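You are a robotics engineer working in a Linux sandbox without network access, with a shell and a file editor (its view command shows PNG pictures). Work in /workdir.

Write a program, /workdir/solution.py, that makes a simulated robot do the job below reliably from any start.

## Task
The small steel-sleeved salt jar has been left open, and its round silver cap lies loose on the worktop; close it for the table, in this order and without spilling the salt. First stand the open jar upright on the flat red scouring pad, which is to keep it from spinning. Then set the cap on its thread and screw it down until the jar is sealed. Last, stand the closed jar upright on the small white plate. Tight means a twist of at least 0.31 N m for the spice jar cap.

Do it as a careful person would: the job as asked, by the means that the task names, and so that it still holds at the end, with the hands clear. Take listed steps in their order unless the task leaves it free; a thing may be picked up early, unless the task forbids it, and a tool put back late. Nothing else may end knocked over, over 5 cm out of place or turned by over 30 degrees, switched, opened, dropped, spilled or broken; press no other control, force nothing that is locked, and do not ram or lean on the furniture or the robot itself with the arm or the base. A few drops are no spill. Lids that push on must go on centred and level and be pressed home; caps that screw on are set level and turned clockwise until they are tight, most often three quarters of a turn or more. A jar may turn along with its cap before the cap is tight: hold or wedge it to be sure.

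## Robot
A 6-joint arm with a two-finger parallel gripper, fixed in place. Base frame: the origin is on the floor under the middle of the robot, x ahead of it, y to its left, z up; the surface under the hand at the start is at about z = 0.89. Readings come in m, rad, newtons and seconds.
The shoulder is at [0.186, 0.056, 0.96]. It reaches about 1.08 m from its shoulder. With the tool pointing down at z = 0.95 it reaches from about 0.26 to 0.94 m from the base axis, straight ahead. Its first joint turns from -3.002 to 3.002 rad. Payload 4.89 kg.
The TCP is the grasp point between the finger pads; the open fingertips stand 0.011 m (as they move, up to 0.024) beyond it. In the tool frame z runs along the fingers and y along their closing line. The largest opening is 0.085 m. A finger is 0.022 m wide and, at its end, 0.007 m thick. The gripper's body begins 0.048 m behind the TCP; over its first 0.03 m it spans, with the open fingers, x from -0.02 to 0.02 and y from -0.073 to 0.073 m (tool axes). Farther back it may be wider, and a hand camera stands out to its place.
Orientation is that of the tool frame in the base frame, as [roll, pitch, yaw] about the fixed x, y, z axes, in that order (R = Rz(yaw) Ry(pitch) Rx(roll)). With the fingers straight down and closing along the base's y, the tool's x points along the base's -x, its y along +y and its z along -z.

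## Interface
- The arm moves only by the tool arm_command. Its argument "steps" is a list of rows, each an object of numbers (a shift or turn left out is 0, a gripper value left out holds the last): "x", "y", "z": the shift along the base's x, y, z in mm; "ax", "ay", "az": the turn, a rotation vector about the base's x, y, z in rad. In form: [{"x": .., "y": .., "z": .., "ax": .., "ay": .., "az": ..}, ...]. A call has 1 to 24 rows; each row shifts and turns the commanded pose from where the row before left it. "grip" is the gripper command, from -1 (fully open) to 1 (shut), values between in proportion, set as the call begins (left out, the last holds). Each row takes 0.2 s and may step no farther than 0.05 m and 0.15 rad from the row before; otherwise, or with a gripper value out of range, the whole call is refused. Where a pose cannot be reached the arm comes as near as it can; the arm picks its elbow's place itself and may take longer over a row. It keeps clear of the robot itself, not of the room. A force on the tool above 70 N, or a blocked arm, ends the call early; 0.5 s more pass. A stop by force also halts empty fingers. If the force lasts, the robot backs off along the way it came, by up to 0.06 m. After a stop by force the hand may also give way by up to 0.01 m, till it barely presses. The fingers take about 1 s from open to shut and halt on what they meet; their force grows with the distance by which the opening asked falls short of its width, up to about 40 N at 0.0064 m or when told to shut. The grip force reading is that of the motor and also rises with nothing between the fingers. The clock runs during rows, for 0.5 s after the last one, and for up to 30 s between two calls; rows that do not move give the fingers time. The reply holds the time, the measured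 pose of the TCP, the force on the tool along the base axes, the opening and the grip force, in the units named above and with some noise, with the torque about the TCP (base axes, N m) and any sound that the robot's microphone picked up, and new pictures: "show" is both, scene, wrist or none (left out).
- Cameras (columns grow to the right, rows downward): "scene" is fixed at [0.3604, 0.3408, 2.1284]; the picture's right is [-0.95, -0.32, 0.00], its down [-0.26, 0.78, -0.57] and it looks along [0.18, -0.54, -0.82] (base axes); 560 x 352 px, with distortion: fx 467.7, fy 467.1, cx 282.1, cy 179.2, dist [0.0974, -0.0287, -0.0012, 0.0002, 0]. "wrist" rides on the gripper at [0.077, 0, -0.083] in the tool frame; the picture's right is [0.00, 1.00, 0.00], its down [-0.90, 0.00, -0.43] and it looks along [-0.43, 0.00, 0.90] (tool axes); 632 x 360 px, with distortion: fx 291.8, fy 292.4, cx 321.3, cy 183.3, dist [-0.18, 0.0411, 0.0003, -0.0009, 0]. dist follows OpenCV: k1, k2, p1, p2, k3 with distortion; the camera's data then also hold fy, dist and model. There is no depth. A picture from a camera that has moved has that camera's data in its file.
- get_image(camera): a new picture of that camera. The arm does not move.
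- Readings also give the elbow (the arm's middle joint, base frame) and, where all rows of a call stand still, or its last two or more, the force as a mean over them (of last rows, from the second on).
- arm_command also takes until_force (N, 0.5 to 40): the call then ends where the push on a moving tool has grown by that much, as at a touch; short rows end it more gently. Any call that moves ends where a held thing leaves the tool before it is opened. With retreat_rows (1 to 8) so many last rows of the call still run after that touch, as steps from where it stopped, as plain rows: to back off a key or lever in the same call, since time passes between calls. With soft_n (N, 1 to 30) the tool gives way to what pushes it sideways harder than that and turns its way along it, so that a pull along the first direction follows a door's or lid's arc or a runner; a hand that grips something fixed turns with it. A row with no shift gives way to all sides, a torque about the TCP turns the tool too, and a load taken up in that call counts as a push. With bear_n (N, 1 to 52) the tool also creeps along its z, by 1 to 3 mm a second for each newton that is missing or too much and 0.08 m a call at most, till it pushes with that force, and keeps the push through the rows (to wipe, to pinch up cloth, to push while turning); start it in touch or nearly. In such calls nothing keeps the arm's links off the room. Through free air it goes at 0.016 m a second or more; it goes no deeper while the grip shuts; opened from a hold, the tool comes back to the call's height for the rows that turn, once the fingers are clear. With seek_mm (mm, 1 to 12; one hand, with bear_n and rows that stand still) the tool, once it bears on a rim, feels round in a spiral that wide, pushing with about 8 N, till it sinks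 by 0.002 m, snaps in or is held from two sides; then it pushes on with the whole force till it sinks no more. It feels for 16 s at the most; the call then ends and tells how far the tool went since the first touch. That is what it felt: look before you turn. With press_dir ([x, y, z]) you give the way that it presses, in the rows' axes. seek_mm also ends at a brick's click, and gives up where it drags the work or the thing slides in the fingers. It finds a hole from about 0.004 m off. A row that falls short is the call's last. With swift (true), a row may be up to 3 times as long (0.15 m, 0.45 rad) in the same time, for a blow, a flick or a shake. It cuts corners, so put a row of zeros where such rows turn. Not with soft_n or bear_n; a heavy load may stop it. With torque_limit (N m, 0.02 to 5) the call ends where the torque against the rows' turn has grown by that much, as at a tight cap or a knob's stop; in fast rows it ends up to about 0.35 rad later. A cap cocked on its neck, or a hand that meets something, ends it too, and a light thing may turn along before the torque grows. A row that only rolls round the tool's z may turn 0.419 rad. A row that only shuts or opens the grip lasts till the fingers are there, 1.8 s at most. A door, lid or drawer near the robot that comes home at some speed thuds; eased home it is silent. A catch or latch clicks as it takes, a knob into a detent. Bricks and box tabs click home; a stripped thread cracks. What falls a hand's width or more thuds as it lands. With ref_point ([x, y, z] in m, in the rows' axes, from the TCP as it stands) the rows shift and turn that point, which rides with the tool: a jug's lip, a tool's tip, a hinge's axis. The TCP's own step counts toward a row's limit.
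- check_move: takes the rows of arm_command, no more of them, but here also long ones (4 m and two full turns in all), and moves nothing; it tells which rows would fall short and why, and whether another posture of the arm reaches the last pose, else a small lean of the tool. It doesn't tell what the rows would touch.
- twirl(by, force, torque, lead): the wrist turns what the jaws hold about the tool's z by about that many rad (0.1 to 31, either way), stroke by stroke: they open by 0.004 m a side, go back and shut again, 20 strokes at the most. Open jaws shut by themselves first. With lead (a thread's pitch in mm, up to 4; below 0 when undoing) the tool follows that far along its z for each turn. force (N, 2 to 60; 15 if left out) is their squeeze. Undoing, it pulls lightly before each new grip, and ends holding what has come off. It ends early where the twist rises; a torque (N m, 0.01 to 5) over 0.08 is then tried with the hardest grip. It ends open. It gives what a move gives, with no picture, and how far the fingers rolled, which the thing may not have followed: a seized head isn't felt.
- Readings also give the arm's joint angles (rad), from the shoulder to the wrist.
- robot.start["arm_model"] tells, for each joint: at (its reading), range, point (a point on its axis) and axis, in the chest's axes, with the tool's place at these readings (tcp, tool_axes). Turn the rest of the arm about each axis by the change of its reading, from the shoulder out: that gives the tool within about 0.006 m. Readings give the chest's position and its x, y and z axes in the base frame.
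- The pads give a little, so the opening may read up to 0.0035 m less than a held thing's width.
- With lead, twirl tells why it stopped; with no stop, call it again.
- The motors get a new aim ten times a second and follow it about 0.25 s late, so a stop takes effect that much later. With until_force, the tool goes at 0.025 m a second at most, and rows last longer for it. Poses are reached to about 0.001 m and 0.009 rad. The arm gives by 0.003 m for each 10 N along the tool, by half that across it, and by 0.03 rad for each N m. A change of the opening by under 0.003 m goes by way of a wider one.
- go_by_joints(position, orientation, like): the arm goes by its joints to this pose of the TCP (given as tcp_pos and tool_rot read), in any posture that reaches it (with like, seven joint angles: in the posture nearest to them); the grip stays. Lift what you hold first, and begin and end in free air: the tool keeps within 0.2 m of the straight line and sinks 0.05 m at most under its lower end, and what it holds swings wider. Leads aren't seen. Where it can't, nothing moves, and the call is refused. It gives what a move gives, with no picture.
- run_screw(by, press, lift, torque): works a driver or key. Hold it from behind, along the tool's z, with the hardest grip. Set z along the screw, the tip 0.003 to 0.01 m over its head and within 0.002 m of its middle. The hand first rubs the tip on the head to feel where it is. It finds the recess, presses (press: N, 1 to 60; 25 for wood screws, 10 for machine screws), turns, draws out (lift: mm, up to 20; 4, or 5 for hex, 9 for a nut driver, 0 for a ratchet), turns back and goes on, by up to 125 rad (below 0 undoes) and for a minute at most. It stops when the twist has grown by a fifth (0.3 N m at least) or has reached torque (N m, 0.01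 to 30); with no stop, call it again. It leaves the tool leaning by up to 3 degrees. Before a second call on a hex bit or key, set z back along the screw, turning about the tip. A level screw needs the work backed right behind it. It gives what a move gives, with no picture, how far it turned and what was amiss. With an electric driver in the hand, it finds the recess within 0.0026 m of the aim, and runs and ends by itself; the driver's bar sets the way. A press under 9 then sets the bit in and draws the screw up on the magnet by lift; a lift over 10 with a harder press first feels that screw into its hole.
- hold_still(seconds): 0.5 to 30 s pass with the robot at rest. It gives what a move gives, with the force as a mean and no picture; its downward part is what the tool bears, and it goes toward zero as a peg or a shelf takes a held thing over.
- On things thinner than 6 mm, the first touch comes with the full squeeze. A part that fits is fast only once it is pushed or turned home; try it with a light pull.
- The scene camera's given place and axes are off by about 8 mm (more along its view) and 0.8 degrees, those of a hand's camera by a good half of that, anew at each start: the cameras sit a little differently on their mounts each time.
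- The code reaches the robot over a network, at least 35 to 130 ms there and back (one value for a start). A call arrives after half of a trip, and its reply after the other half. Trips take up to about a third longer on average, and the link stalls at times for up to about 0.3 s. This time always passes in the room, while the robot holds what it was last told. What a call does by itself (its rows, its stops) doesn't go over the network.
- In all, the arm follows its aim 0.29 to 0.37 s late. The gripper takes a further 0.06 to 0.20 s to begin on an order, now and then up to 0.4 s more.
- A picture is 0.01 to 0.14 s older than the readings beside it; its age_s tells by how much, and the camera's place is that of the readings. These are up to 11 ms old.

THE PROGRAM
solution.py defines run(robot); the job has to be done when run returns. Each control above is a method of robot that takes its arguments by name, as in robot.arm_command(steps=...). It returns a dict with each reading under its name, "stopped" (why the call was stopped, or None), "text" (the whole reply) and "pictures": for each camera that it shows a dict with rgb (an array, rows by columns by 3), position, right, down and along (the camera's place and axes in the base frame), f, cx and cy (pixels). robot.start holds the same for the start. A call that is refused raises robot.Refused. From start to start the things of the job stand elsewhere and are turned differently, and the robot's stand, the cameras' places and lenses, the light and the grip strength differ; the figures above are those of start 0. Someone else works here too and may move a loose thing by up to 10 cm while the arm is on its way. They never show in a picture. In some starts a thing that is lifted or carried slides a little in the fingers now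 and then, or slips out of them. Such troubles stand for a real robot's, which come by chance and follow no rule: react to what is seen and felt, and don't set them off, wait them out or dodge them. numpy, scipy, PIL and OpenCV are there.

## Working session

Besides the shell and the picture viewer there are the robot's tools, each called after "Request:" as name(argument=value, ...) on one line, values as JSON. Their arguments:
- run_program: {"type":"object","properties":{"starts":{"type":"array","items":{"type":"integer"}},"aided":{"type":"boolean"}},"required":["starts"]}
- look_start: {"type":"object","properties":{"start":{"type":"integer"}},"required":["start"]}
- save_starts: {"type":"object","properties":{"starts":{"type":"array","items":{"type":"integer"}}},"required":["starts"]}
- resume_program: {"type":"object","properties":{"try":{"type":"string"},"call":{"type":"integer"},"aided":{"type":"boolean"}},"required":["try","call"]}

Start 0 reads:
time_s: 0.0
tcp_pos: [0.374, -0.3736, 1.2257]
tool_rot: [3.141, 0.0, -3.142]
ft_force: [-0.6, 0.0, 0.0]
wrist_torque: [-0.03, 0.01, 0.0]
opening: 0.0854
grasp_force: 0.0
joint angles: [-1.15, -0.031, 0.0, 1.389, 1.358, 1.571, -1.15]
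elbow: [0.0635, 0.0161, 1.387]
chest position: [-0.0001, 0.0, 0.9598]
chest axes: [[1.0, -0.0002, 0.0], [0.0002, 1.0, 0.0], [0.0, 0.0, 1.0]]
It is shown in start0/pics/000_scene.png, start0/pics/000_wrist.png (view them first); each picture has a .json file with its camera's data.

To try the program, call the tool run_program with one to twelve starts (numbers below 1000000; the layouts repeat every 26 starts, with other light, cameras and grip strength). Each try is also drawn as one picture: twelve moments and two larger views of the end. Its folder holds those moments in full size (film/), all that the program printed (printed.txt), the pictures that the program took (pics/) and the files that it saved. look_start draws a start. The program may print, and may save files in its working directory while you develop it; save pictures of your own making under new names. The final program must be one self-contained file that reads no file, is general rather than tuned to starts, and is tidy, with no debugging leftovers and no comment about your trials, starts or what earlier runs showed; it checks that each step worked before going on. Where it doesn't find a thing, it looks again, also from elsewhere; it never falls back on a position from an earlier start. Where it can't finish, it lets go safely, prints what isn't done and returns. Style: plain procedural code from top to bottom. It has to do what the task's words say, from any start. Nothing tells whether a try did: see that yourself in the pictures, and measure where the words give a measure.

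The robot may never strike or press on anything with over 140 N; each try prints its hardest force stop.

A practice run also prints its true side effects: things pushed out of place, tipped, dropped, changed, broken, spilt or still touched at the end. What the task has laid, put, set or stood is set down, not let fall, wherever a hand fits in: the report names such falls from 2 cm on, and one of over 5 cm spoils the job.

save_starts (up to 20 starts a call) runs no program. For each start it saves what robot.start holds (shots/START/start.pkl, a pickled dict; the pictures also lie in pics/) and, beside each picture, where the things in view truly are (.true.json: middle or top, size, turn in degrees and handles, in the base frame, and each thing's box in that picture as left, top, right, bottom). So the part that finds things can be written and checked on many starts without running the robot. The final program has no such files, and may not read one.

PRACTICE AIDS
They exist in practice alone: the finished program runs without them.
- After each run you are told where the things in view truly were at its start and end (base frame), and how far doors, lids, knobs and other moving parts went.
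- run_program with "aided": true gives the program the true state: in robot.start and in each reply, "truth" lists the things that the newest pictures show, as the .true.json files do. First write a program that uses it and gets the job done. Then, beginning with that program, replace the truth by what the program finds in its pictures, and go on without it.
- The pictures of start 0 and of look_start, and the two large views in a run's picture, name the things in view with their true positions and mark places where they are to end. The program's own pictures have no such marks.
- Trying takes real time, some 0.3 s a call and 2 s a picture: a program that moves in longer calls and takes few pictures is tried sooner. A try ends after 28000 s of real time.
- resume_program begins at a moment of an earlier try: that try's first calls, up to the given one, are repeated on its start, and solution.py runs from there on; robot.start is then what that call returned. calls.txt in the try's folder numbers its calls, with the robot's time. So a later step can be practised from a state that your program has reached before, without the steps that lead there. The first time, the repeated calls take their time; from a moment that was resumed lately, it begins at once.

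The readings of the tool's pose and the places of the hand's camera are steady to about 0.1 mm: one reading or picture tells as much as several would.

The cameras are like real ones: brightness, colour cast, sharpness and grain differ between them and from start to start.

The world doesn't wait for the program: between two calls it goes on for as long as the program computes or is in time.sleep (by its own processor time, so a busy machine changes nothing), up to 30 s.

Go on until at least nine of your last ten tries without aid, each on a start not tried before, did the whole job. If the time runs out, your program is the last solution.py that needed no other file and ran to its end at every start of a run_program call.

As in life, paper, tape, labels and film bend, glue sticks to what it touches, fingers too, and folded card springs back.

```bash
cd /workdir; ls -laR . | head -50; cat start0/pics/*.json; nproc; free -g; python3 -c "import cv2, scipy, numpy; print(cv2.__version__, scipy.__version__, numpy.__version__)"
```

```text
.:
total 16
drwxr-xr-x  4 agent agent 4096 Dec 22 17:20 .
drwxr-xr-x 22 root  root  4096 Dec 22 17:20 ..
drwxr-xr-x  2 agent agent 4096 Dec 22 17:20 pics
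drwxr-xr-x  3 agent agent 4096 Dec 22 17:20 start0

./pics:
total 8
drwxr-xr-x 2 agent agent 4096 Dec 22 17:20 .
drwxr-xr-x 4 agent agent 4096 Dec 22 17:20 ..

./start0:
total 12
drwxr-xr-x 3 agent agent 4096 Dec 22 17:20 .
drwxr-xr-x 4 agent agent 4096 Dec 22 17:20 ..
drwxr-xr-x 2 agent agent 4096 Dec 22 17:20 pics

./start0/pics:
total 532
drwxr-xr-x 2 agent agent   4096 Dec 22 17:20 .
drwxr-xr-x 3 agent agent   4096 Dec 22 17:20 ..
-rw-r--r-- 1 agent agent    275 Jan  1  1970 000_scene.json
-rw-r--r-- 1 agent agent 250861 Jan  1  1970 000_scene.png
-rw-r--r-- 1 agent agent    269 Jan  1  1970 000_wrist.json
-rw-r--r-- 1 agent agent 271241 Jan  1  1970 000_wrist.png
{"position": [0.3604, 0.3408, 2.1284], "right": [-0.949, -0.3153, 0.0], "down": [-0.2596, 0.7812, -0.5678], "along": [0.179, -0.5388, -0.8232], "f": 467.7, "cx": 282.1, "cy": 179.2, "fy": 467.1, "dist": [0.0974, -0.0287, -0.0012, 0.0002, 0], "model": "radial", "age_s": 0.08}{"position": [0.297, -0.3738, 1.307], "right": [0.001, 1.0, 0.0006], "down": [0.9033, -0.0011, 0.4291], "along": [0.4291, 0.0001, -0.9033], "f": 291.8, "cx": 321.3, "cy": 183.3, "fy": 292.4, "dist": [-0.18, 0.0411, 0.0003, -0.0009, 0], "model": "radial", "age_s": 0.03}2
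               total        used        free      shared  buff/cache   available
Mem:               3           0           3           0           0           3
Swap:              0           0           0
4.12.0 1.16.1 2.3.5
```

View /workdir/start0/pics/000_scene.png

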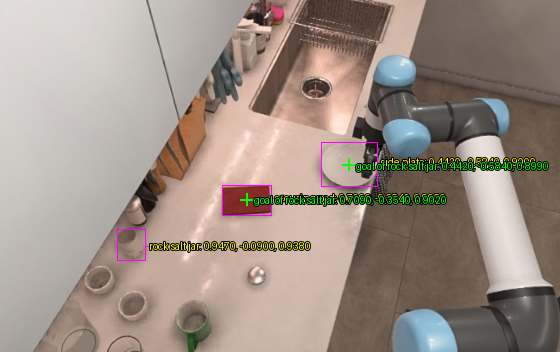

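View /workdir/start0/pics/000_wrist.png

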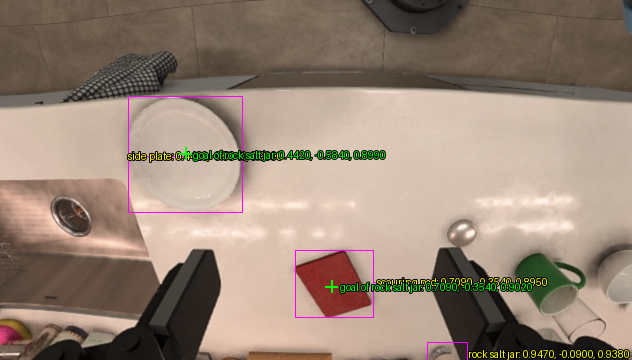

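Request:
save_starts(starts=[0,1,2,3,4,5,6,7,8,9,10,11,12,13,14,15,16,17,18,19])

```text
shots/0: start.pkl, pics/000_scene.true.json, pics/000_wrist.true.json
shots/1: start.pkl, pics/000_scene.true.json, pics/000_wrist.true.json
shots/2: start.pkl, pics/000_scene.true.json, pics/000_wrist.true.json
shots/3: start.pkl, pics/000_scene.true.json, pics/000_wrist.true.json
shots/4: start.pkl, pics/000_scene.true.json, pics/000_wrist.true.json
shots/5: start.pkl, pics/000_scene.true.json, pics/000_wrist.true.json
shots/6: start.pkl, pics/000_scene.true.json, pics/000_wrist.true.json
shots/7: start.pkl, pics/000_scene.true.json, pics/000_wrist.true.json
shots/8: start.pkl, pics/000_scene.true.json, pics/000_wrist.true.json
shots/9: start.pkl, pics/000_scene.true.json, pics/000_wrist.true.json
shots/10: start.pkl, pics/000_scene.true.json, pics/000_wrist.true.json
shots/11: start.pkl, pics/000_scene.true.json, pics/000_wrist.true.json
shots/12: start.pkl, pics/000_scene.true.json, pics/000_wrist.true.json
shots/13: start.pkl, pics/000_scene.true.json, pics/000_wrist.true.json
shots/14: start.pkl, pics/000_scene.true.json, pics/000_wrist.true.json
shots/15: start.pkl, pics/000_scene.true.json, pics/000_wrist.true.json
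shots/16: start.pkl, pics/000_scene.true.json, pics/000_wrist.true.json
shots/17: start.pkl, pics/000_scene.true.json, pics/000_wrist.true.json
shots/18: start.pkl, pics/000_scene.true.json, pics/000_wrist.true.json
shots/19: start.pkl, pics/000_scene.true.json, pics/000_wrist.true.json
```

```bash
cd /workdir; ls -R shots/0; cat shots/0/pics/*.true.json; python3 -c "
import pickle
d=pickle.load(open('shots/0/start.pkl','rb'))
for k,v in d.items():
    if k=='pictures':
        for c,p in v.items():
            print(c,{a:(b.shape if a=='rgb' else b) for a,b in p.items()})
    else: print(k,v)
"
```

```text
shots/0:
pics
start.pkl

shots/0/pics:
000_scene.json
000_scene.png
000_scene.true.json
000_wrist.json
000_wrist.png
000_wrist.true.json
{"time_s": 0.0, "things": [{"name": "rock salt jar", "centre": [0.947, -0.09, 0.938], "size": [0.052, 0.052, 0.096], "yaw": 13.0, "tilt": 0, "foot_top_z": [0.89, 0.986], "box": [117, 229, 145, 260]}, {"name": "scouring pad", "centre": [0.709, -0.354, 0.895], "size": [0.15, 0.1, 0.009], "yaw": 23.0, "tilt": 0, "foot_top_z": [0.89, 0.899], "box": [222, 185, 271, 215]}, {"name": "side plate", "centre": [0.442, -0.584, 0.9], "size": [0.18, 0.177, 0.02], "yaw": 27.0, "tilt": 0, "foot_top_z": [0.89, 0.91], "box": [321, 142, 377, 186]}]}{"time_s": 0.0, "things": [{"name": "rock salt jar", "centre": [0.947, -0.09, 0.938], "size": [0.052, 0.052, 0.096], "yaw": 13.0, "tilt": 0, "foot_top_z": [0.89, 0.986], "box": [427, 342, 467, 387]}, {"name": "scouring pad", "centre": [0.709, -0.354, 0.895], "size": [0.15, 0.1, 0.009], "yaw": 23.0, "tilt": 0, "foot_top_z": [0.89, 0.899], "box": [295, 250, 373, 317]}, {"name": "side plate", "centre": [0.442, -0.584, 0.9], "size": [0.18, 0.177, 0.02], "yaw": 27.0, "tilt": 0, "foot_top_z": [0.89, 0.91], "box":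 [128, 96, 242, 212]}]}stopped None
text time_s: 0.0
tcp_pos: [0.374, -0.3736, 1.2257]
tool_rot: [3.141, 0.0, -3.142]
ft_force: [-0.6, 0.0, 0.0]
wrist_torque: [-0.03, 0.01, 0.0]
opening: 0.0854
grasp_force: 0.0
joint angles: [-1.15, -0.031, 0.0, 1.389, 1.358, 1.571, -1.15]
elbow: [0.0635, 0.0161, 1.387]
chest position: [-0.0001, 0.0, 0.9598]
chest axes: [[1.0, -0.0002, 0.0], [0.0002, 1.0, 0.0], [0.0, 0.0, 1.0]]
time_s 0.0
tcp_pos [0.374, -0.3736, 1.2257]
tool_rot [3.141, 0.0, -3.142]
ft_force [-0.6, 0.0, 0.0]
wrist_torque [-0.03, 0.01, 0.0]
opening 0.0854
grasp_force 0.0
joint angles [-1.15, -0.031, 0.0, 1.389, 1.358, 1.571, -1.15]
elbow [0.0635, 0.0161, 1.387]
chest position [-0.0001, 0.0, 0.9598]
chest axes [[1.0, -0.0002, 0.0], [0.0002, 1.0, 0.0], [0.0, 0.0, 1.0]]
scene {'position': array([0.3604, 0.3408, 2.1284]), 'right': array([-0.949 , -0.3153,  0.    ]), 'down': array([-0.2596,  0.7812, -0.5678]), 'along': array([ 0.179 , -0.5388, -0.8232]), 'f': 467.7, 'cx': 282.1, 'cy': 179.2, 'fy': 467.1, 'dist': array([ 0.0974, -0.0287, -0.0012,  0.0002,  0.    ]), 'model': 'radial', 'age_s': 0.08, 'rgb': (352, 560, 3)}
wrist {'position': array([ 0.297 , -0.3738,  1.307 ]), 'right': array([1.e-03, 1.e+00, 6.e-04]), 'down': array([ 0.9033, -0.0011,  0.4291]), 'along': array([ 4.291e-01,  1.000e-04, -9.033e-01]), 'f': 291.8, 'cx': 321.3, 'cy': 183.3, 'fy': 292.4, 'dist': array([-0.18  ,  0.0411,  0.0003, -0.0009,  0.    ]), 'model': 'radial', 'age_s': 0.03, 'rgb': (360, 632, 3)}
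arm_model {'at': [-1.14965, -0.03229, 0.0, 1.38928, 1.35717, 1.5708, -1.14947], 'range': [[-2.96706, 2.96706], [-1.65806, 1.95477], [0.0, 0.0], [0.03491, 2.86234], [-1.15192, 4.76475], [-2.96706, 2.96706], [-3.05433, 3.05433]], 'point': [[0.06, 0.0, 0.0], [0.1859, 0.0564, 0.0], [0.1859, 0.0564, 0.0], [0.0608, 0.0153, 0.4248], [0.2174, -0.3343, 0.5079], [0.3333, -0.2823, 0.5079], [0.3742, -0.3736, 0.4079]], 'axis': [[0.0, 0.0, 1.0], [0.9126, 0.4088, 0.0], [0.0, 0.0, 0.0], [0.9126, 0.4088, 0.0], [-0.9126, -0.4088, 0.0], [-0.4088, 0.9126, 0.0], [0.0, 0.0, -1.0]], 'slides': [False, False, False, False, False, False, False], 'tcp': [0.3742, -0.3736, 0.2659], 'tool_axes': [[-1.0, 0.0003, 0.0], [0.0003, 1.0, 0.0], [0.0, 0.0, -1.0]]}
```

Request:
save_starts(starts=[20,21,22,23,24,25])

```text
shots/20: start.pkl, pics/000_scene.true.json, pics/000_wrist.true.json
shots/21: start.pkl, pics/000_scene.true.json, pics/000_wrist.true.json
shots/22: start.pkl, pics/000_scene.true.json, pics/000_wrist.true.json
shots/23: start.pkl, pics/000_scene.true.json, pics/000_wrist.true.json
shots/24: start.pkl, pics/000_scene.true.json, pics/000_wrist.true.json
shots/25: start.pkl, pics/000_scene.true.json, pics/000_wrist.true.json
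```

```bash
cd /workdir; mkdir -p dev; cat > dev/mont.py <<'E'
import pickle, json, numpy as np, cv2
for g in range(0,26,6):
    rows=[]
    for s in range(g,min(g+6,26)):
        d=pickle.load(open(f'shots/{s}/start.pkl','rb'))
        a=d['pictures']['scene']['rgb']; b=d['pictures']['wrist']['rgb']
        a=cv2.copyMakeBorder(a,0,360-a.shape[0],0,0,cv2.BORDER_CONSTANT)
        im=np.hstack([a,b])[:,:,::-1].copy()
        cv2.putText(im,str(s),(5,25),0,1,(0,0,255),2)
        rows.append(im)
    while len(rows)<6: rows.append(np.zeros_like(rows[0]))
    cv2.imwrite(f'dev/m{g}.jpg',np.hstack([np.vstack(rows[:3]),np.vstack(rows[3:])]),[1,92])
for s in range(26):
    d=pickle.load(open(f'shots/{s}/start.pkl','rb'))
    T={}
    for c in('scene','wrist'):
        for t in json.load(open(f'shots/{s}/pics/000_{c}.true.json'))['things']: T[t['name']]=t
    print(s,d['tcp_pos'],d['tool_rot'],d['arm_model']['point'][1],d['pictures']['scene']['position'],d['pictures']['scene']['rgb'].shape,d['pictures']['wrist']['rgb'].shape,d['pictures']['wrist']['f'])
    for n,t in T.items(): print('    ',n,t['centre'],t['size'],t['yaw'],t['foot_top_z'])
E
python3 dev/mont.py
```

```text
0 [0.374, -0.3736, 1.2257] [3.141, 0.0, -3.142] [0.1859, 0.0564, 0.0] [0.3604 0.3408 2.1284] (352, 560, 3) (360, 632, 3) 291.8
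     rock salt jar [0.947, -0.09, 0.938] [0.052, 0.052, 0.096] 13.0 [0.89, 0.986]
     scouring pad [0.709, -0.354, 0.895] [0.15, 0.1, 0.009] 23.0 [0.89, 0.899]
     side plate [0.442, -0.584, 0.9] [0.18, 0.177, 0.02] 27.0 [0.89, 0.91]
1 [0.4101, -0.2379, 1.2596] [-3.142, 0.0, 3.142] [0.1697, 0.0837, 0.0] [ 0.1855 -0.9433  1.6339] (352, 560, 3) (360, 632, 3) 291.8
     rock salt jar [0.907, -0.091, 0.938] [0.052, 0.052, 0.096] 92.0 [0.89, 0.986]
     scouring pad [0.598, -0.296, 0.895] [0.15, 0.1, 0.009] 175.0 [0.89, 0.899]
     side plate [0.414, -0.532, 0.9] [0.18, 0.177, 0.02] -15.0 [0.89, 0.91]
     wide turner [0.796, -0.244, 1.32] [0.116, 0.008, 0.266] -38.0 [1.187, 1.453]
     narrow turner [0.794, -0.199, 1.327] [0.062, 0.009, 0.252] -38.0 [1.201, 1.453]
     wooden spatula [0.795, -0.295, 1.285] [0.055, 0.007, 0.335] -38.0 [1.117, 1.452]
     palm scrubber [0.804, -0.363, 1.352] [0.042, 0.031, 0.194] -150.0 [1.255, 1.449]
     serving spoon [0.796, -0.151, 1.323] [0.058, 0.016, 0.262] -38.0 [1.192, 1.454]
     spice jar cap [0.54, -0.13, 0.897] [0.05, 0.05, 0.015] -90.0 [0.89, 0.905]
     ladle [0.793, -0.114, 1.326] [0.076, 0.034, 0.255] -38.0 [1.199, 1.454]Traceback (most recent call last):
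  File "/workdir/dev/mont.py", line 19, in <module>
    for n,t in T.items(): print('    ',n,t['centre'],t['size'],t['yaw'],t['foot_top_z'])
                                                     ~^^^^^^^^
KeyError: 'size'
```

```bash
cd /workdir; cat > dev/list.py <<'E'
import pickle, json, numpy as np
names={}
for s in range(26):
    d=pickle.load(open(f'shots/{s}/start.pkl','rb'))
    T={}
    for c in('scene','wrist'):
        for t in json.load(open(f'shots/{s}/pics/000_{c}.true.json'))['things']: T[t['name']]=t
    print(s,d['tcp_pos'],d['tool_rot'],d['pictures']['scene']['position'])
    for n,t in T.items():
        names.setdefault(n,[]).append((s,t))
        if n in('rock salt jar','scouring pad','side plate','spice jar cap'): print('    ',n,t['centre'],t['size'],t['yaw'])
for n,l in names.items(): print(n,len(l),{k:v for k,v in l[0][1].items() if k in('centre','size','top')})
E
python3 dev/list.py
```

```text
0 [0.374, -0.3736, 1.2257] [3.141, 0.0, -3.142] [0.3604 0.3408 2.1284]
     rock salt jar [0.947, -0.09, 0.938] [0.052, 0.052, 0.096] 13.0
     scouring pad [0.709, -0.354, 0.895] [0.15, 0.1, 0.009] 23.0
     side plate [0.442, -0.584, 0.9] [0.18, 0.177, 0.02] 27.0
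1 [0.4101, -0.2379, 1.2596] [-3.142, 0.0, 3.142] [ 0.1855 -0.9433  1.6339]
     rock salt jar [0.907, -0.091, 0.938] [0.052, 0.052, 0.096] 92.0
     scouring pad [0.598, -0.296, 0.895] [0.15, 0.1, 0.009] 175.0
     side plate [0.414, -0.532, 0.9] [0.18, 0.177, 0.02] -15.0
     spice jar cap [0.54, -0.13, 0.897] [0.05, 0.05, 0.015] -90.0
2 [0.4552, 0.1331, 1.2422] [3.142, 0.0, -3.141] [ 0.2535 -0.8366  1.5644]
     rock salt jar [0.948, -0.014, 0.938] [0.052, 0.052, 0.096] 104.0
     scouring pad [0.461, -0.149, 0.895] [0.15, 0.1, 0.009] -67.0
     side plate [0.673, -0.383, 0.9] [0.18, 0.177, 0.02] -122.0
     spice jar cap [0.59, -0.08, 0.897] [0.05, 0.05, 0.015] -90.0
3 [0.3101, -0.4212, 1.2152] [3.142, 0.0, -3.142] [0.4499 0.3058 1.7482]
     rock salt jar [0.936, -0.07, 0.938] [0.052, 0.052, 0.096] -100.0
     scouring pad [0.441, -0.284, 0.895] [0.15, 0.1, 0.009] 91.0
     side plate [0.767, -0.571, 0.9] [0.18, 0.177, 0.02] -150.0
4 [0.4341, -0.1357, 1.2615] [3.141, 0.0, 3.141] [0.166  0.3931 1.5264]
     rock salt jar [0.908, -0.046, 0.938] [0.052, 0.052, 0.096] -65.0
     scouring pad [0.75, -0.185, 0.895] [0.15, 0.1, 0.009] 165.0
     side plate [0.429, -0.462, 0.9] [0.18, 0.177, 0.02] 128.0
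     spice jar cap [0.54, -0.08, 0.897] [0.05, 0.05, 0.015] -90.0
5 [0.2528, -0.3585, 1.1847] [-3.142, 0.0, 3.142] [ 0.0028 -0.6549  1.7335]
     rock salt jar [0.885, -0.143, 0.938] [0.052, 0.052, 0.096] -58.0
     scouring pad [0.421, -0.315, 0.895] [0.15, 0.1, 0.009] 70.0
     side plate [0.597, -0.613, 0.9] [0.18, 0.177, 0.02] -107.0
     spice jar cap [0.54, -0.18, 0.897] [0.05, 0.05, 0.015] -90.0
6 [0.4787, 0.0734, 1.2481] [-3.142, 0.0, 3.141] [ 0.2465 -0.6799  1.7898]
     rock salt jar [0.936, -0.148, 0.938] [0.052, 0.052, 0.096] -80.0
     scouring pad [0.456, -0.321, 0.895] [0.15, 0.1, 0.009] -8.0
     side plate [0.515, -0.575, 0.9] [0.18, 0.177, 0.02] 107.0
     spice jar cap [0.59, -0.18, 0.897] [0.05, 0.05, 0.015] -90.0
7 [0.49, -0.2722, 1.2469] [-3.142, 0.0, 3.142] [-0.3444 -1.0085  1.5704]
     rock salt jar [0.69, -0.674, 0.938] [0.052, 0.052, 0.096] 101.0
     scouring pad [0.309, -0.556, 0.895] [0.15, 0.1, 0.009] 73.0
     side plate [0.176, -0.876, 0.9] [0.18, 0.177, 0.02] -21.0
     spice jar cap [0.361, -0.403, 0.897] [0.05, 0.05, 0.015] -135.0
8 [0.4589, 0.2828, 1.2195] [3.141, 0.002, -3.142] [ 0.1373 -0.8135  1.6232]
     rock salt jar [0.948, -0.064, 0.938] [0.052, 0.052, 0.096] -92.0
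     scouring pad [0.648, -0.337, 0.895] [0.15, 0.1, 0.009] -23.0
     side plate [0.746, -0.551, 0.9] [0.18, 0.177, 0.02] -59.0
9 [0.4899, -0.2721, 1.2154] [-3.141, 0.0, 3.141] [0.2776 0.2226 1.7612]
     rock salt jar [1.019, -0.105, 0.938] [0.052, 0.052, 0.096] 143.0
     scouring pad [0.423, -0.173, 0.895] [0.15, 0.1, 0.009] 47.0
     side plate [0.69, -0.538, 0.9] [0.18, 0.177, 0.02] -139.0
     spice jar cap [0.59, -0.13, 0.897] [0.05, 0.05, 0.015] -90.0
10 [0.5193, -0.2105, 1.1913] [3.142, 0.0, -3.141] [0.2913 0.6032 1.8422]
     rock salt jar [0.937, -0.096, 0.938] [0.052, 0.052, 0.096] 133.0
     scouring pad [0.724, -0.427, 0.895] [0.15, 0.1, 0.009] -17.0
     side plate [0.481, -0.491, 0.9] [0.18, 0.177, 0.02] 21.0
     spice jar cap [0.54, -0.13, 0.897] [0.05, 0.05, 0.015] -90.0
11 [0.5289, -0.0762, 1.2032] [3.142, 0.0, -3.141] [ 0.2574 -0.8729  1.6079]
     rock salt jar [1.011, -0.009, 0.938] [0.052, 0.052, 0.096] -22.0
     scouring pad [0.743, -0.123, 0.895] [0.15, 0.1, 0.009] -12.0
     side plate [0.677, -0.573, 0.9] [0.18, 0.177, 0.02] 106.0
     spice jar cap [0.59, -0.08, 0.897] [0.05, 0.05, 0.015] -90.0
12 [0.5711, 0.0344, 1.1652] [3.141, 0.0, -3.141] [ 0.1709 -0.6904  1.6415]
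     rock salt jar [0.907, -0.086, 0.938] [0.052, 0.052, 0.096] 111.0
     scouring pad [0.71, -0.176, 0.895] [0.15, 0.1, 0.009] -3.0
     side plate [0.673, -0.535, 0.9] [0.18, 0.177, 0.02] 125.0
     spice jar cap [0.54, -0.13, 0.897] [0.05, 0.05, 0.015] -90.0
13 [0.4428, 0.2112, 1.2705] [-3.141, 0.0, 3.141] [ 0.1727 -0.5482  1.7908]
     rock salt jar [0.885, -0.038, 0.938] [0.052, 0.052, 0.096] -91.0
     scouring pad [0.556, -0.188, 0.895] [0.15, 0.1, 0.009] 175.0
     side plate [0.489, -0.469, 0.9] [0.18, 0.177, 0.02] -172.0
14 [0.3263, -0.3554, 1.1939] [-3.142, 0.0, -3.141] [0.4941 0.3808 1.5653]
     rock salt jar [0.894, -0.072, 0.938] [0.052, 0.052, 0.096] -24.0
     scouring pad [0.674, -0.284, 0.895] [0.15, 0.1, 0.009] 19.0
     side plate [0.727, -0.572, 0.9] [0.18, 0.177, 0.02] -172.0
     spice jar cap [0.54, -0.13, 0.897] [0.05, 0.05, 0.015] -90.0
15 [0.3962, -0.3964, 1.184] [-3.142, 0.0, -3.141] [0.3487 0.4368 2.0295]
     rock salt jar [0.956, -0.061, 0.938] [0.052, 0.052, 0.096] -68.0
     scouring pad [0.752, -0.184, 0.895] [0.15, 0.1, 0.009] -52.0
     side plate [0.528, -0.589, 0.9] [0.18, 0.177, 0.02] 34.0
     spice jar cap [0.59, -0.13, 0.897] [0.05, 0.05, 0.015] -90.0
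16 [0.4897, 0.0533, 1.1926] [-3.141, 0.0, 3.141] [ 0.0226 -1.1383  1.8577]
     rock salt jar [0.894, -0.157, 0.938] [0.052, 0.052, 0.096] 19.0
     scouring pad [0.752, -0.236, 0.895] [0.15, 0.1, 0.009] -54.0
     side plate [0.389, -0.616, 0.9] [0.18, 0.177, 0.02] -178.0
     spice jar cap [0.54, -0.18, 0.897] [0.05, 0.05, 0.015] -90.0
17 [0.4737, -0.0243, 1.2566] [-3.141, 0.0, -3.142] [-0.0339 -1.0076  1.8995]
     rock salt jar [0.904, -0.149, 0.938] [0.052, 0.052, 0.096] 67.0
     scouring pad [0.684, -0.314, 0.895] [0.15, 0.1, 0.009] 132.0
     side plate [0.614, -0.63, 0.9] [0.18, 0.177, 0.02] -49.0
     spice jar cap [0.54, -0.18, 0.897] [0.05, 0.05, 0.015] -90.0
18 [0.2457, -0.4057, 1.2523] [3.141, 0.0, -3.142] [0.5331 0.3395 1.6166]
     rock salt jar [0.915, -0.141, 0.938] [0.052, 0.052, 0.096] -178.0
     scouring pad [0.463, -0.358, 0.895] [0.15, 0.1, 0.009] -138.0
     side plate [0.587, -0.576, 0.9] [0.18, 0.177, 0.02] 170.0
19 [0.3025, -0.3654, 1.2489] [3.142, 0.0, 3.142] [ 0.2485 -1.0149  1.6854]
     rock salt jar [0.884, -0.155, 0.938] [0.052, 0.052, 0.096] 161.0
     scouring pad [0.394, -0.301, 0.895] [0.15, 0.1, 0.009] 108.0
     side plate [0.53, -0.649, 0.9] [0.18, 0.177, 0.02] 79.0
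20 [0.4543, 0.1363, 1.2447] [3.141, 0.0, -3.142] [-0.0067 -0.6621  1.6439]
     rock salt jar [1.004, -0.028, 0.938] [0.052, 0.052, 0.096] -101.0
     scouring pad [0.423, -0.248, 0.895] [0.15, 0.1, 0.009] 19.0
     side plate [0.704, -0.515, 0.9] [0.18, 0.177, 0.02] -10.0
     spice jar cap [0.59, -0.08, 0.897] [0.05, 0.05, 0.015] -90.0
21 [0.4189, -0.3035, 1.2314] [3.141, 0.0, 3.141] [ 0.0093 -0.8594  1.9261]
     rock salt jar [0.947, -0.023, 0.938] [0.052, 0.052, 0.096] 148.0
     scouring pad [0.749, -0.055, 0.895] [0.15, 0.1, 0.009] 81.0
     side plate [0.687, -0.526, 0.9] [0.18, 0.177, 0.02] 47.0
     spice jar cap [0.59, -0.08, 0.897] [0.05, 0.05, 0.015] -90.0
22 [0.5246, 0.0941, 1.1933] [-3.142, 0.0, 3.141] [ 0.1277 -0.6567  1.7045]
     rock salt jar [0.966, -0.097, 0.938] [0.052, 0.052, 0.096] 95.0
     scouring pad [0.538, -0.333, 0.895] [0.15, 0.1, 0.009] 11.0
     side plate [0.462, -0.516, 0.9] [0.18, 0.177, 0.02] 83.0
     spice jar cap [0.59, -0.13, 0.897] [0.05, 0.05, 0.015] -90.0
23 [0.3413, -0.3291, 1.2158] [-3.142, 0.0, -3.141] [ 0.1293 -1.2616  1.8359]
     rock salt jar [0.869, -0.097, 0.938] [0.052, 0.052, 0.096] -123.0
     scouring pad [0.442, -0.304, 0.895] [0.15, 0.1, 0.009] 14.0
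     side plate [0.382, -0.561, 0.9] [0.18, 0.177, 0.02] -21.0
     spice jar cap [0.54, -0.13, 0.897] [0.05, 0.05, 0.015] -90.0
24 [0.4641, -0.0963, 1.2519] [-3.139, 0.0, -3.142] [ 0.1394 -0.7999  1.7425]
     rock salt jar [0.876, -0.108, 0.938] [0.052, 0.052, 0.096] 155.0
     scouring pad [0.382, -0.406, 0.895] [0.15, 0.1, 0.009] 55.0
     side plate [0.609, -0.536, 0.9] [0.18, 0.177, 0.02] 158.0
     spice jar cap [0.54, -0.18, 0.897] [0.05, 0.05, 0.015] -90.0
25 [0.4538, 0.2162, 1.2278] [-3.142, 0.002, 3.141] [-0.1242 -0.8576  1.9524]
     rock salt jar [0.941, -0.08, 0.938] [0.052, 0.052, 0.096] 14.0
     scouring pad [0.542, -0.318, 0.895] [0.15, 0.1, 0.009] -31.0
     side plate [0.613, -0.582, 0.9] [0.18, 0.177, 0.02] -34.0
rock salt jar 26 {'centre': [0.947, -0.09, 0.938], 'size': [0.052, 0.052, 0.096]}
scouring pad 26 {'centre': [0.709, -0.354, 0.895], 'size': [0.15, 0.1, 0.009]}
side plate 26 {'centre': [0.442, -0.584, 0.9], 'size': [0.18, 0.177, 0.02]}
wide turner 10 {'centre': [0.796, -0.244, 1.32], 'size': [0.116, 0.008, 0.266]}
narrow turner 11 {'centre': [0.794, -0.199, 1.327], 'size': [0.062, 0.009, 0.252]}
wooden spatula 9 {'centre': [0.795, -0.295, 1.285], 'size': [0.055, 0.007, 0.335]}
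palm scrubber 7 {'centre': [0.804, -0.363, 1.352], 'size': [0.042, 0.031, 0.194]}
serving spoon 11 {'centre': [0.796, -0.151, 1.323], 'size': [0.058, 0.016, 0.262]}
spice jar cap 19 {'centre': [0.54, -0.13, 0.897], 'size': [0.05, 0.05, 0.015]}
ladle 15 {'centre': [0.793, -0.114, 1.326], 'size': [0.076, 0.034, 0.255]}
cotton glove 5 {'centre': [0.785, -0.434, 1.342]}
mug 14 {'centre': [0.68, 0.12, 0.937], 'size': [0.116, 0.078, 0.095]}
cereal bowl 11 {'centre': [0.69, 0.32, 0.921], 'size': [0.13, 0.128, 0.062]}
tumbler 6 {'centre': [0.728, -0.332, 0.936], 'size': [0.08, 0.078, 0.092]}
sesame pinch pot 4 {'centre': [0.686, -0.459, 0.913], 'size': [0.07, 0.067, 0.045]}
kitchen scale tare button 4 {'centre': [0.604, 0.455, 0.909]}
rubber glove 2 {'centre': [0.84, -0.55, 1.285]}
pepper mill head 1 {'centre': [0.94, -0.238, 1.053]}
measuring jug 1 {'centre': [0.9, 0.2, 0.962], 'size': [0.173, 0.12, 0.145]}
pepper pinch pot 1 {'centre': [0.93, 0.025, 0.913], 'size': [0.07, 0.067, 0.045]}
```

View /workdir/dev/m0.jpg

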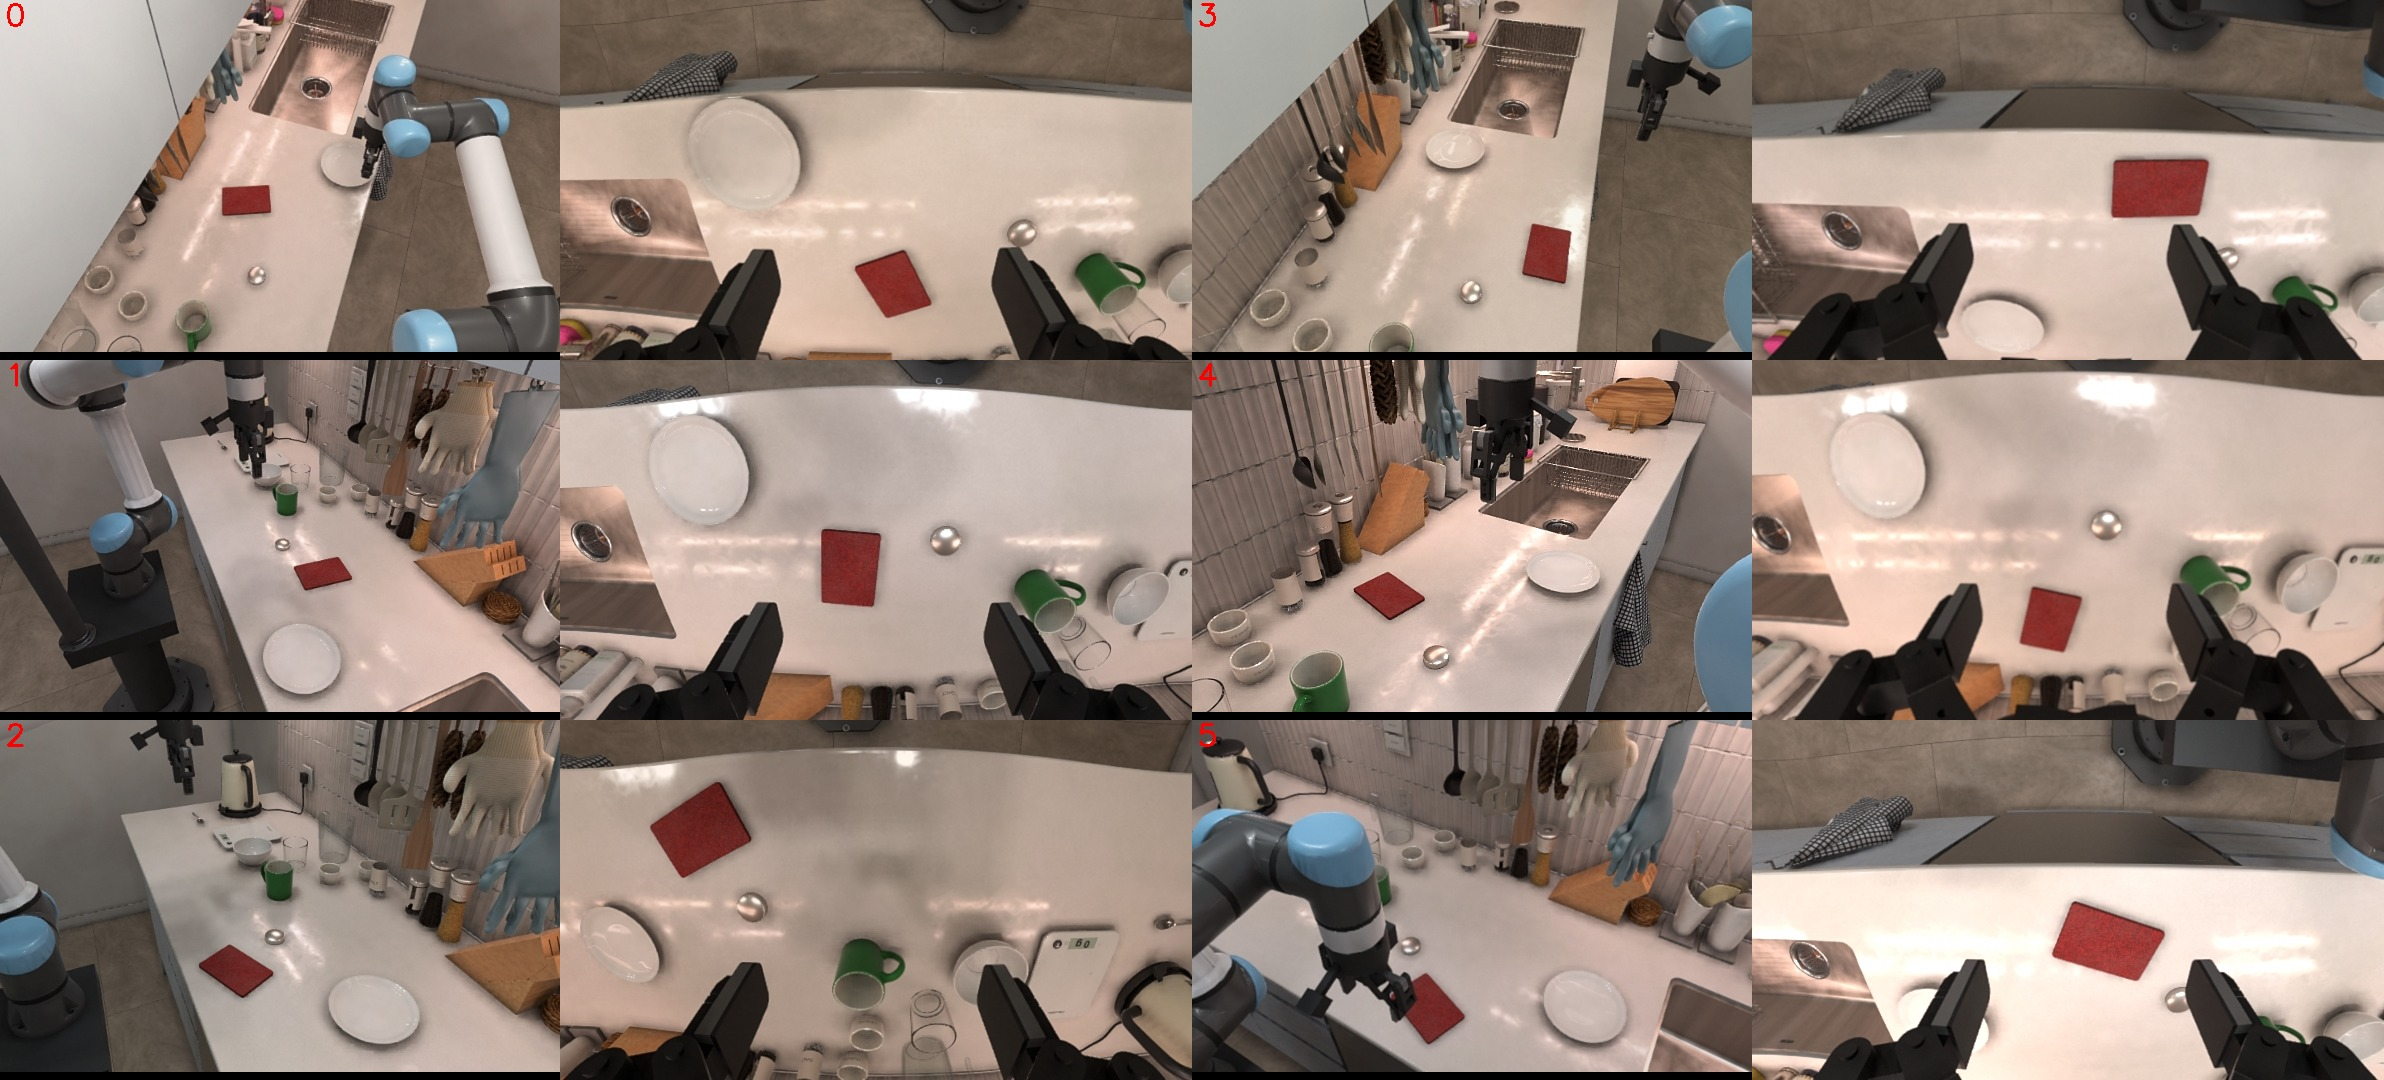

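View /workdir/dev/m6.jpg

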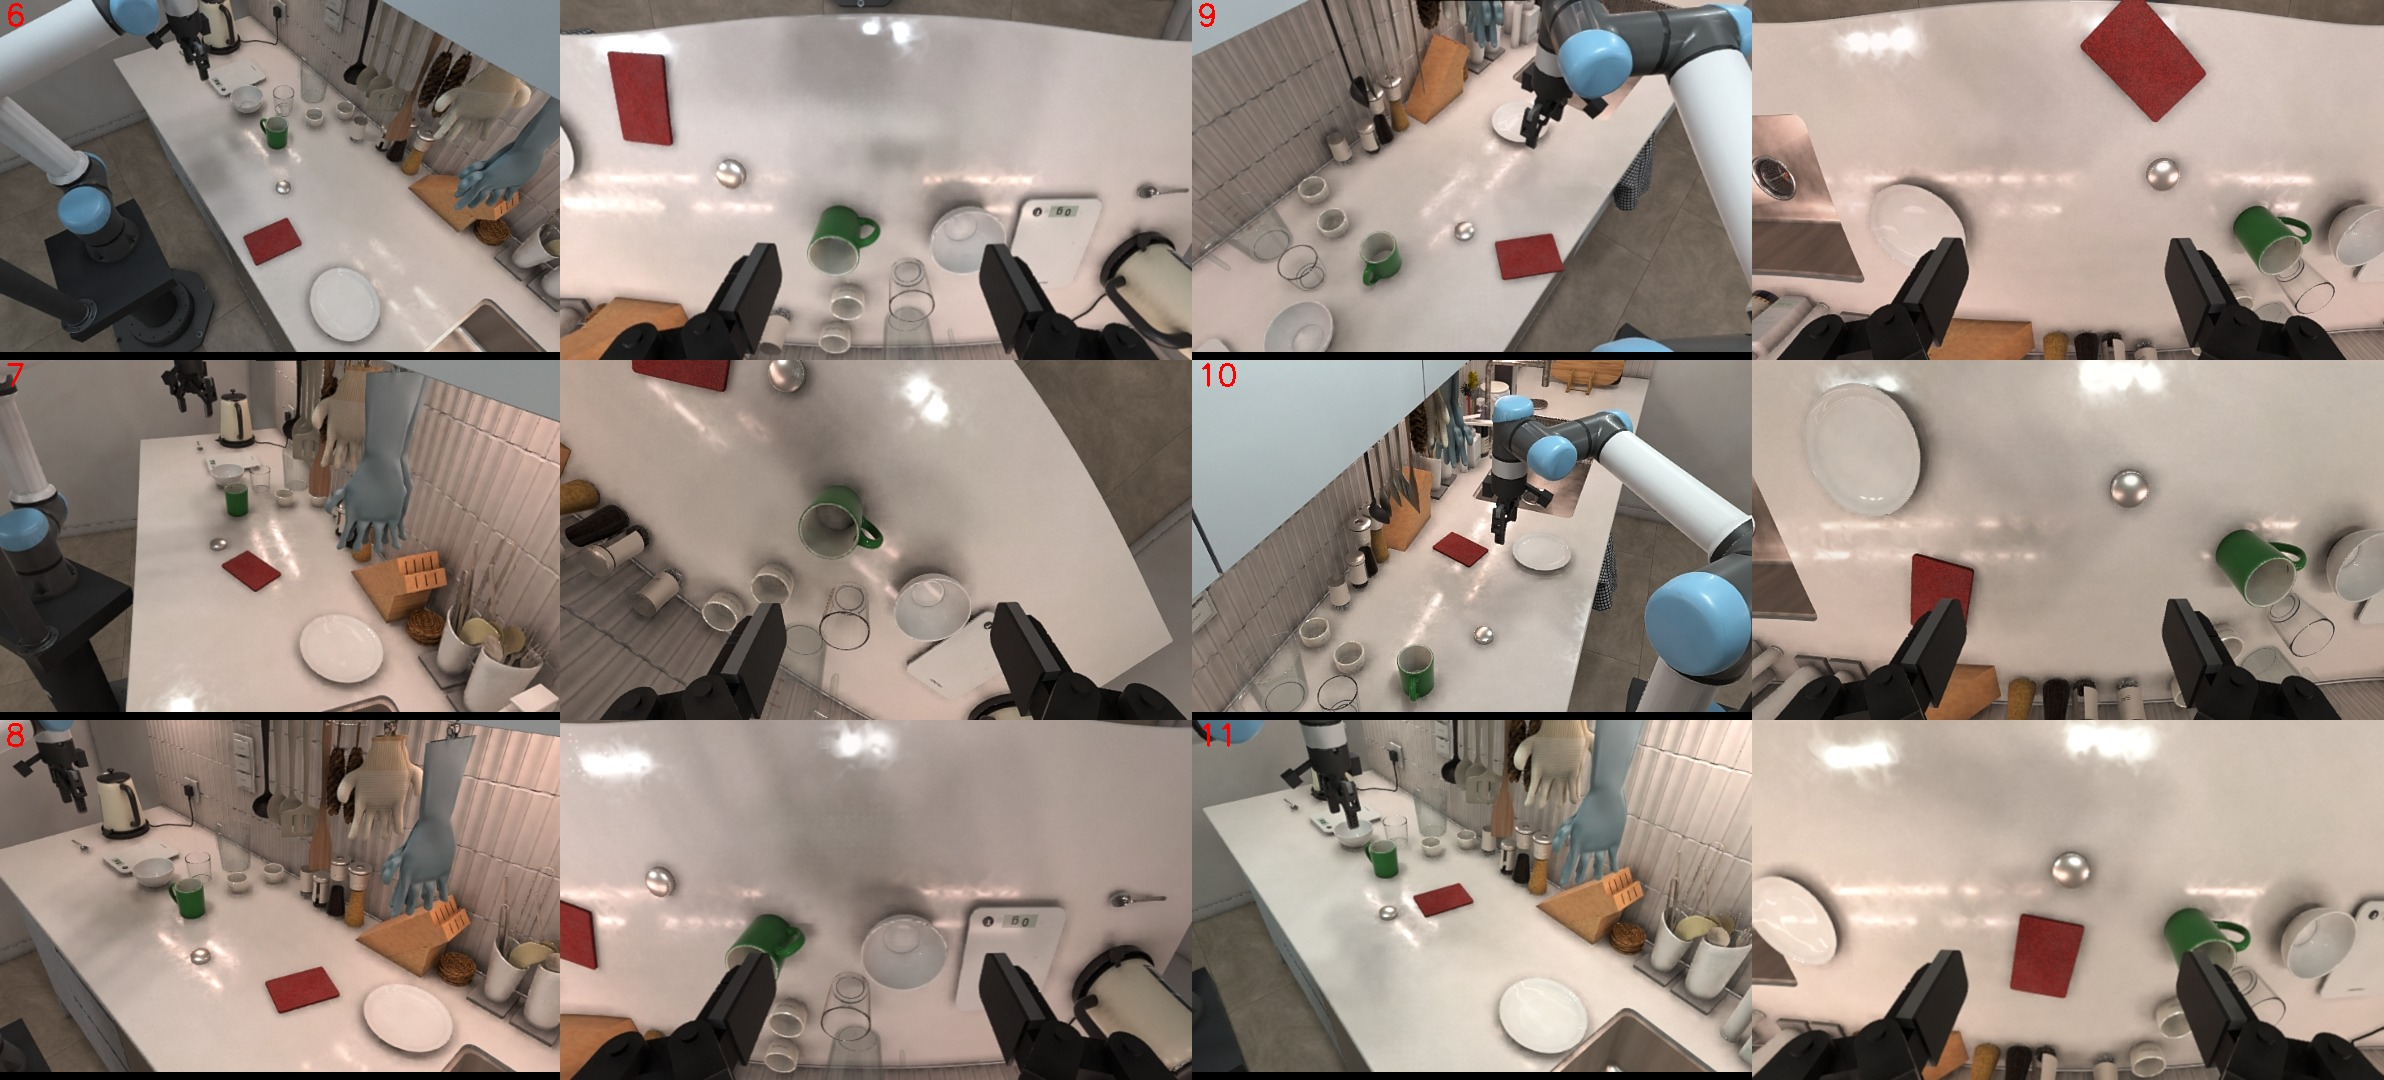

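Request:
look_start(start=7)

```text
time_s: 0.0
tcp_pos: [0.49, -0.2722, 1.2469]
tool_rot: [-3.142, 0.0, 3.142]
ft_force: [-0.3, -0.2, 0.7]
wrist_torque: [-0.01, 0.0, -0.04]
opening: 0.0854
grasp_force: 0.1
joint angles: [-0.831, 0.031, 0.0, 1.272, 1.302, 1.571, -0.831]
elbow: [0.0759, -0.0042, 1.3851]
chest position: [-0.0002, -0.0, 0.9599]
chest axes: [[1.0, 0.0002, 0.0], [-0.0002, 1.0, 0.0], [0.0, 0.0, 1.0]]
pictures: runs/003_start7/pics/000_scene.png, runs/003_start7/pics/000_wrist.png
```

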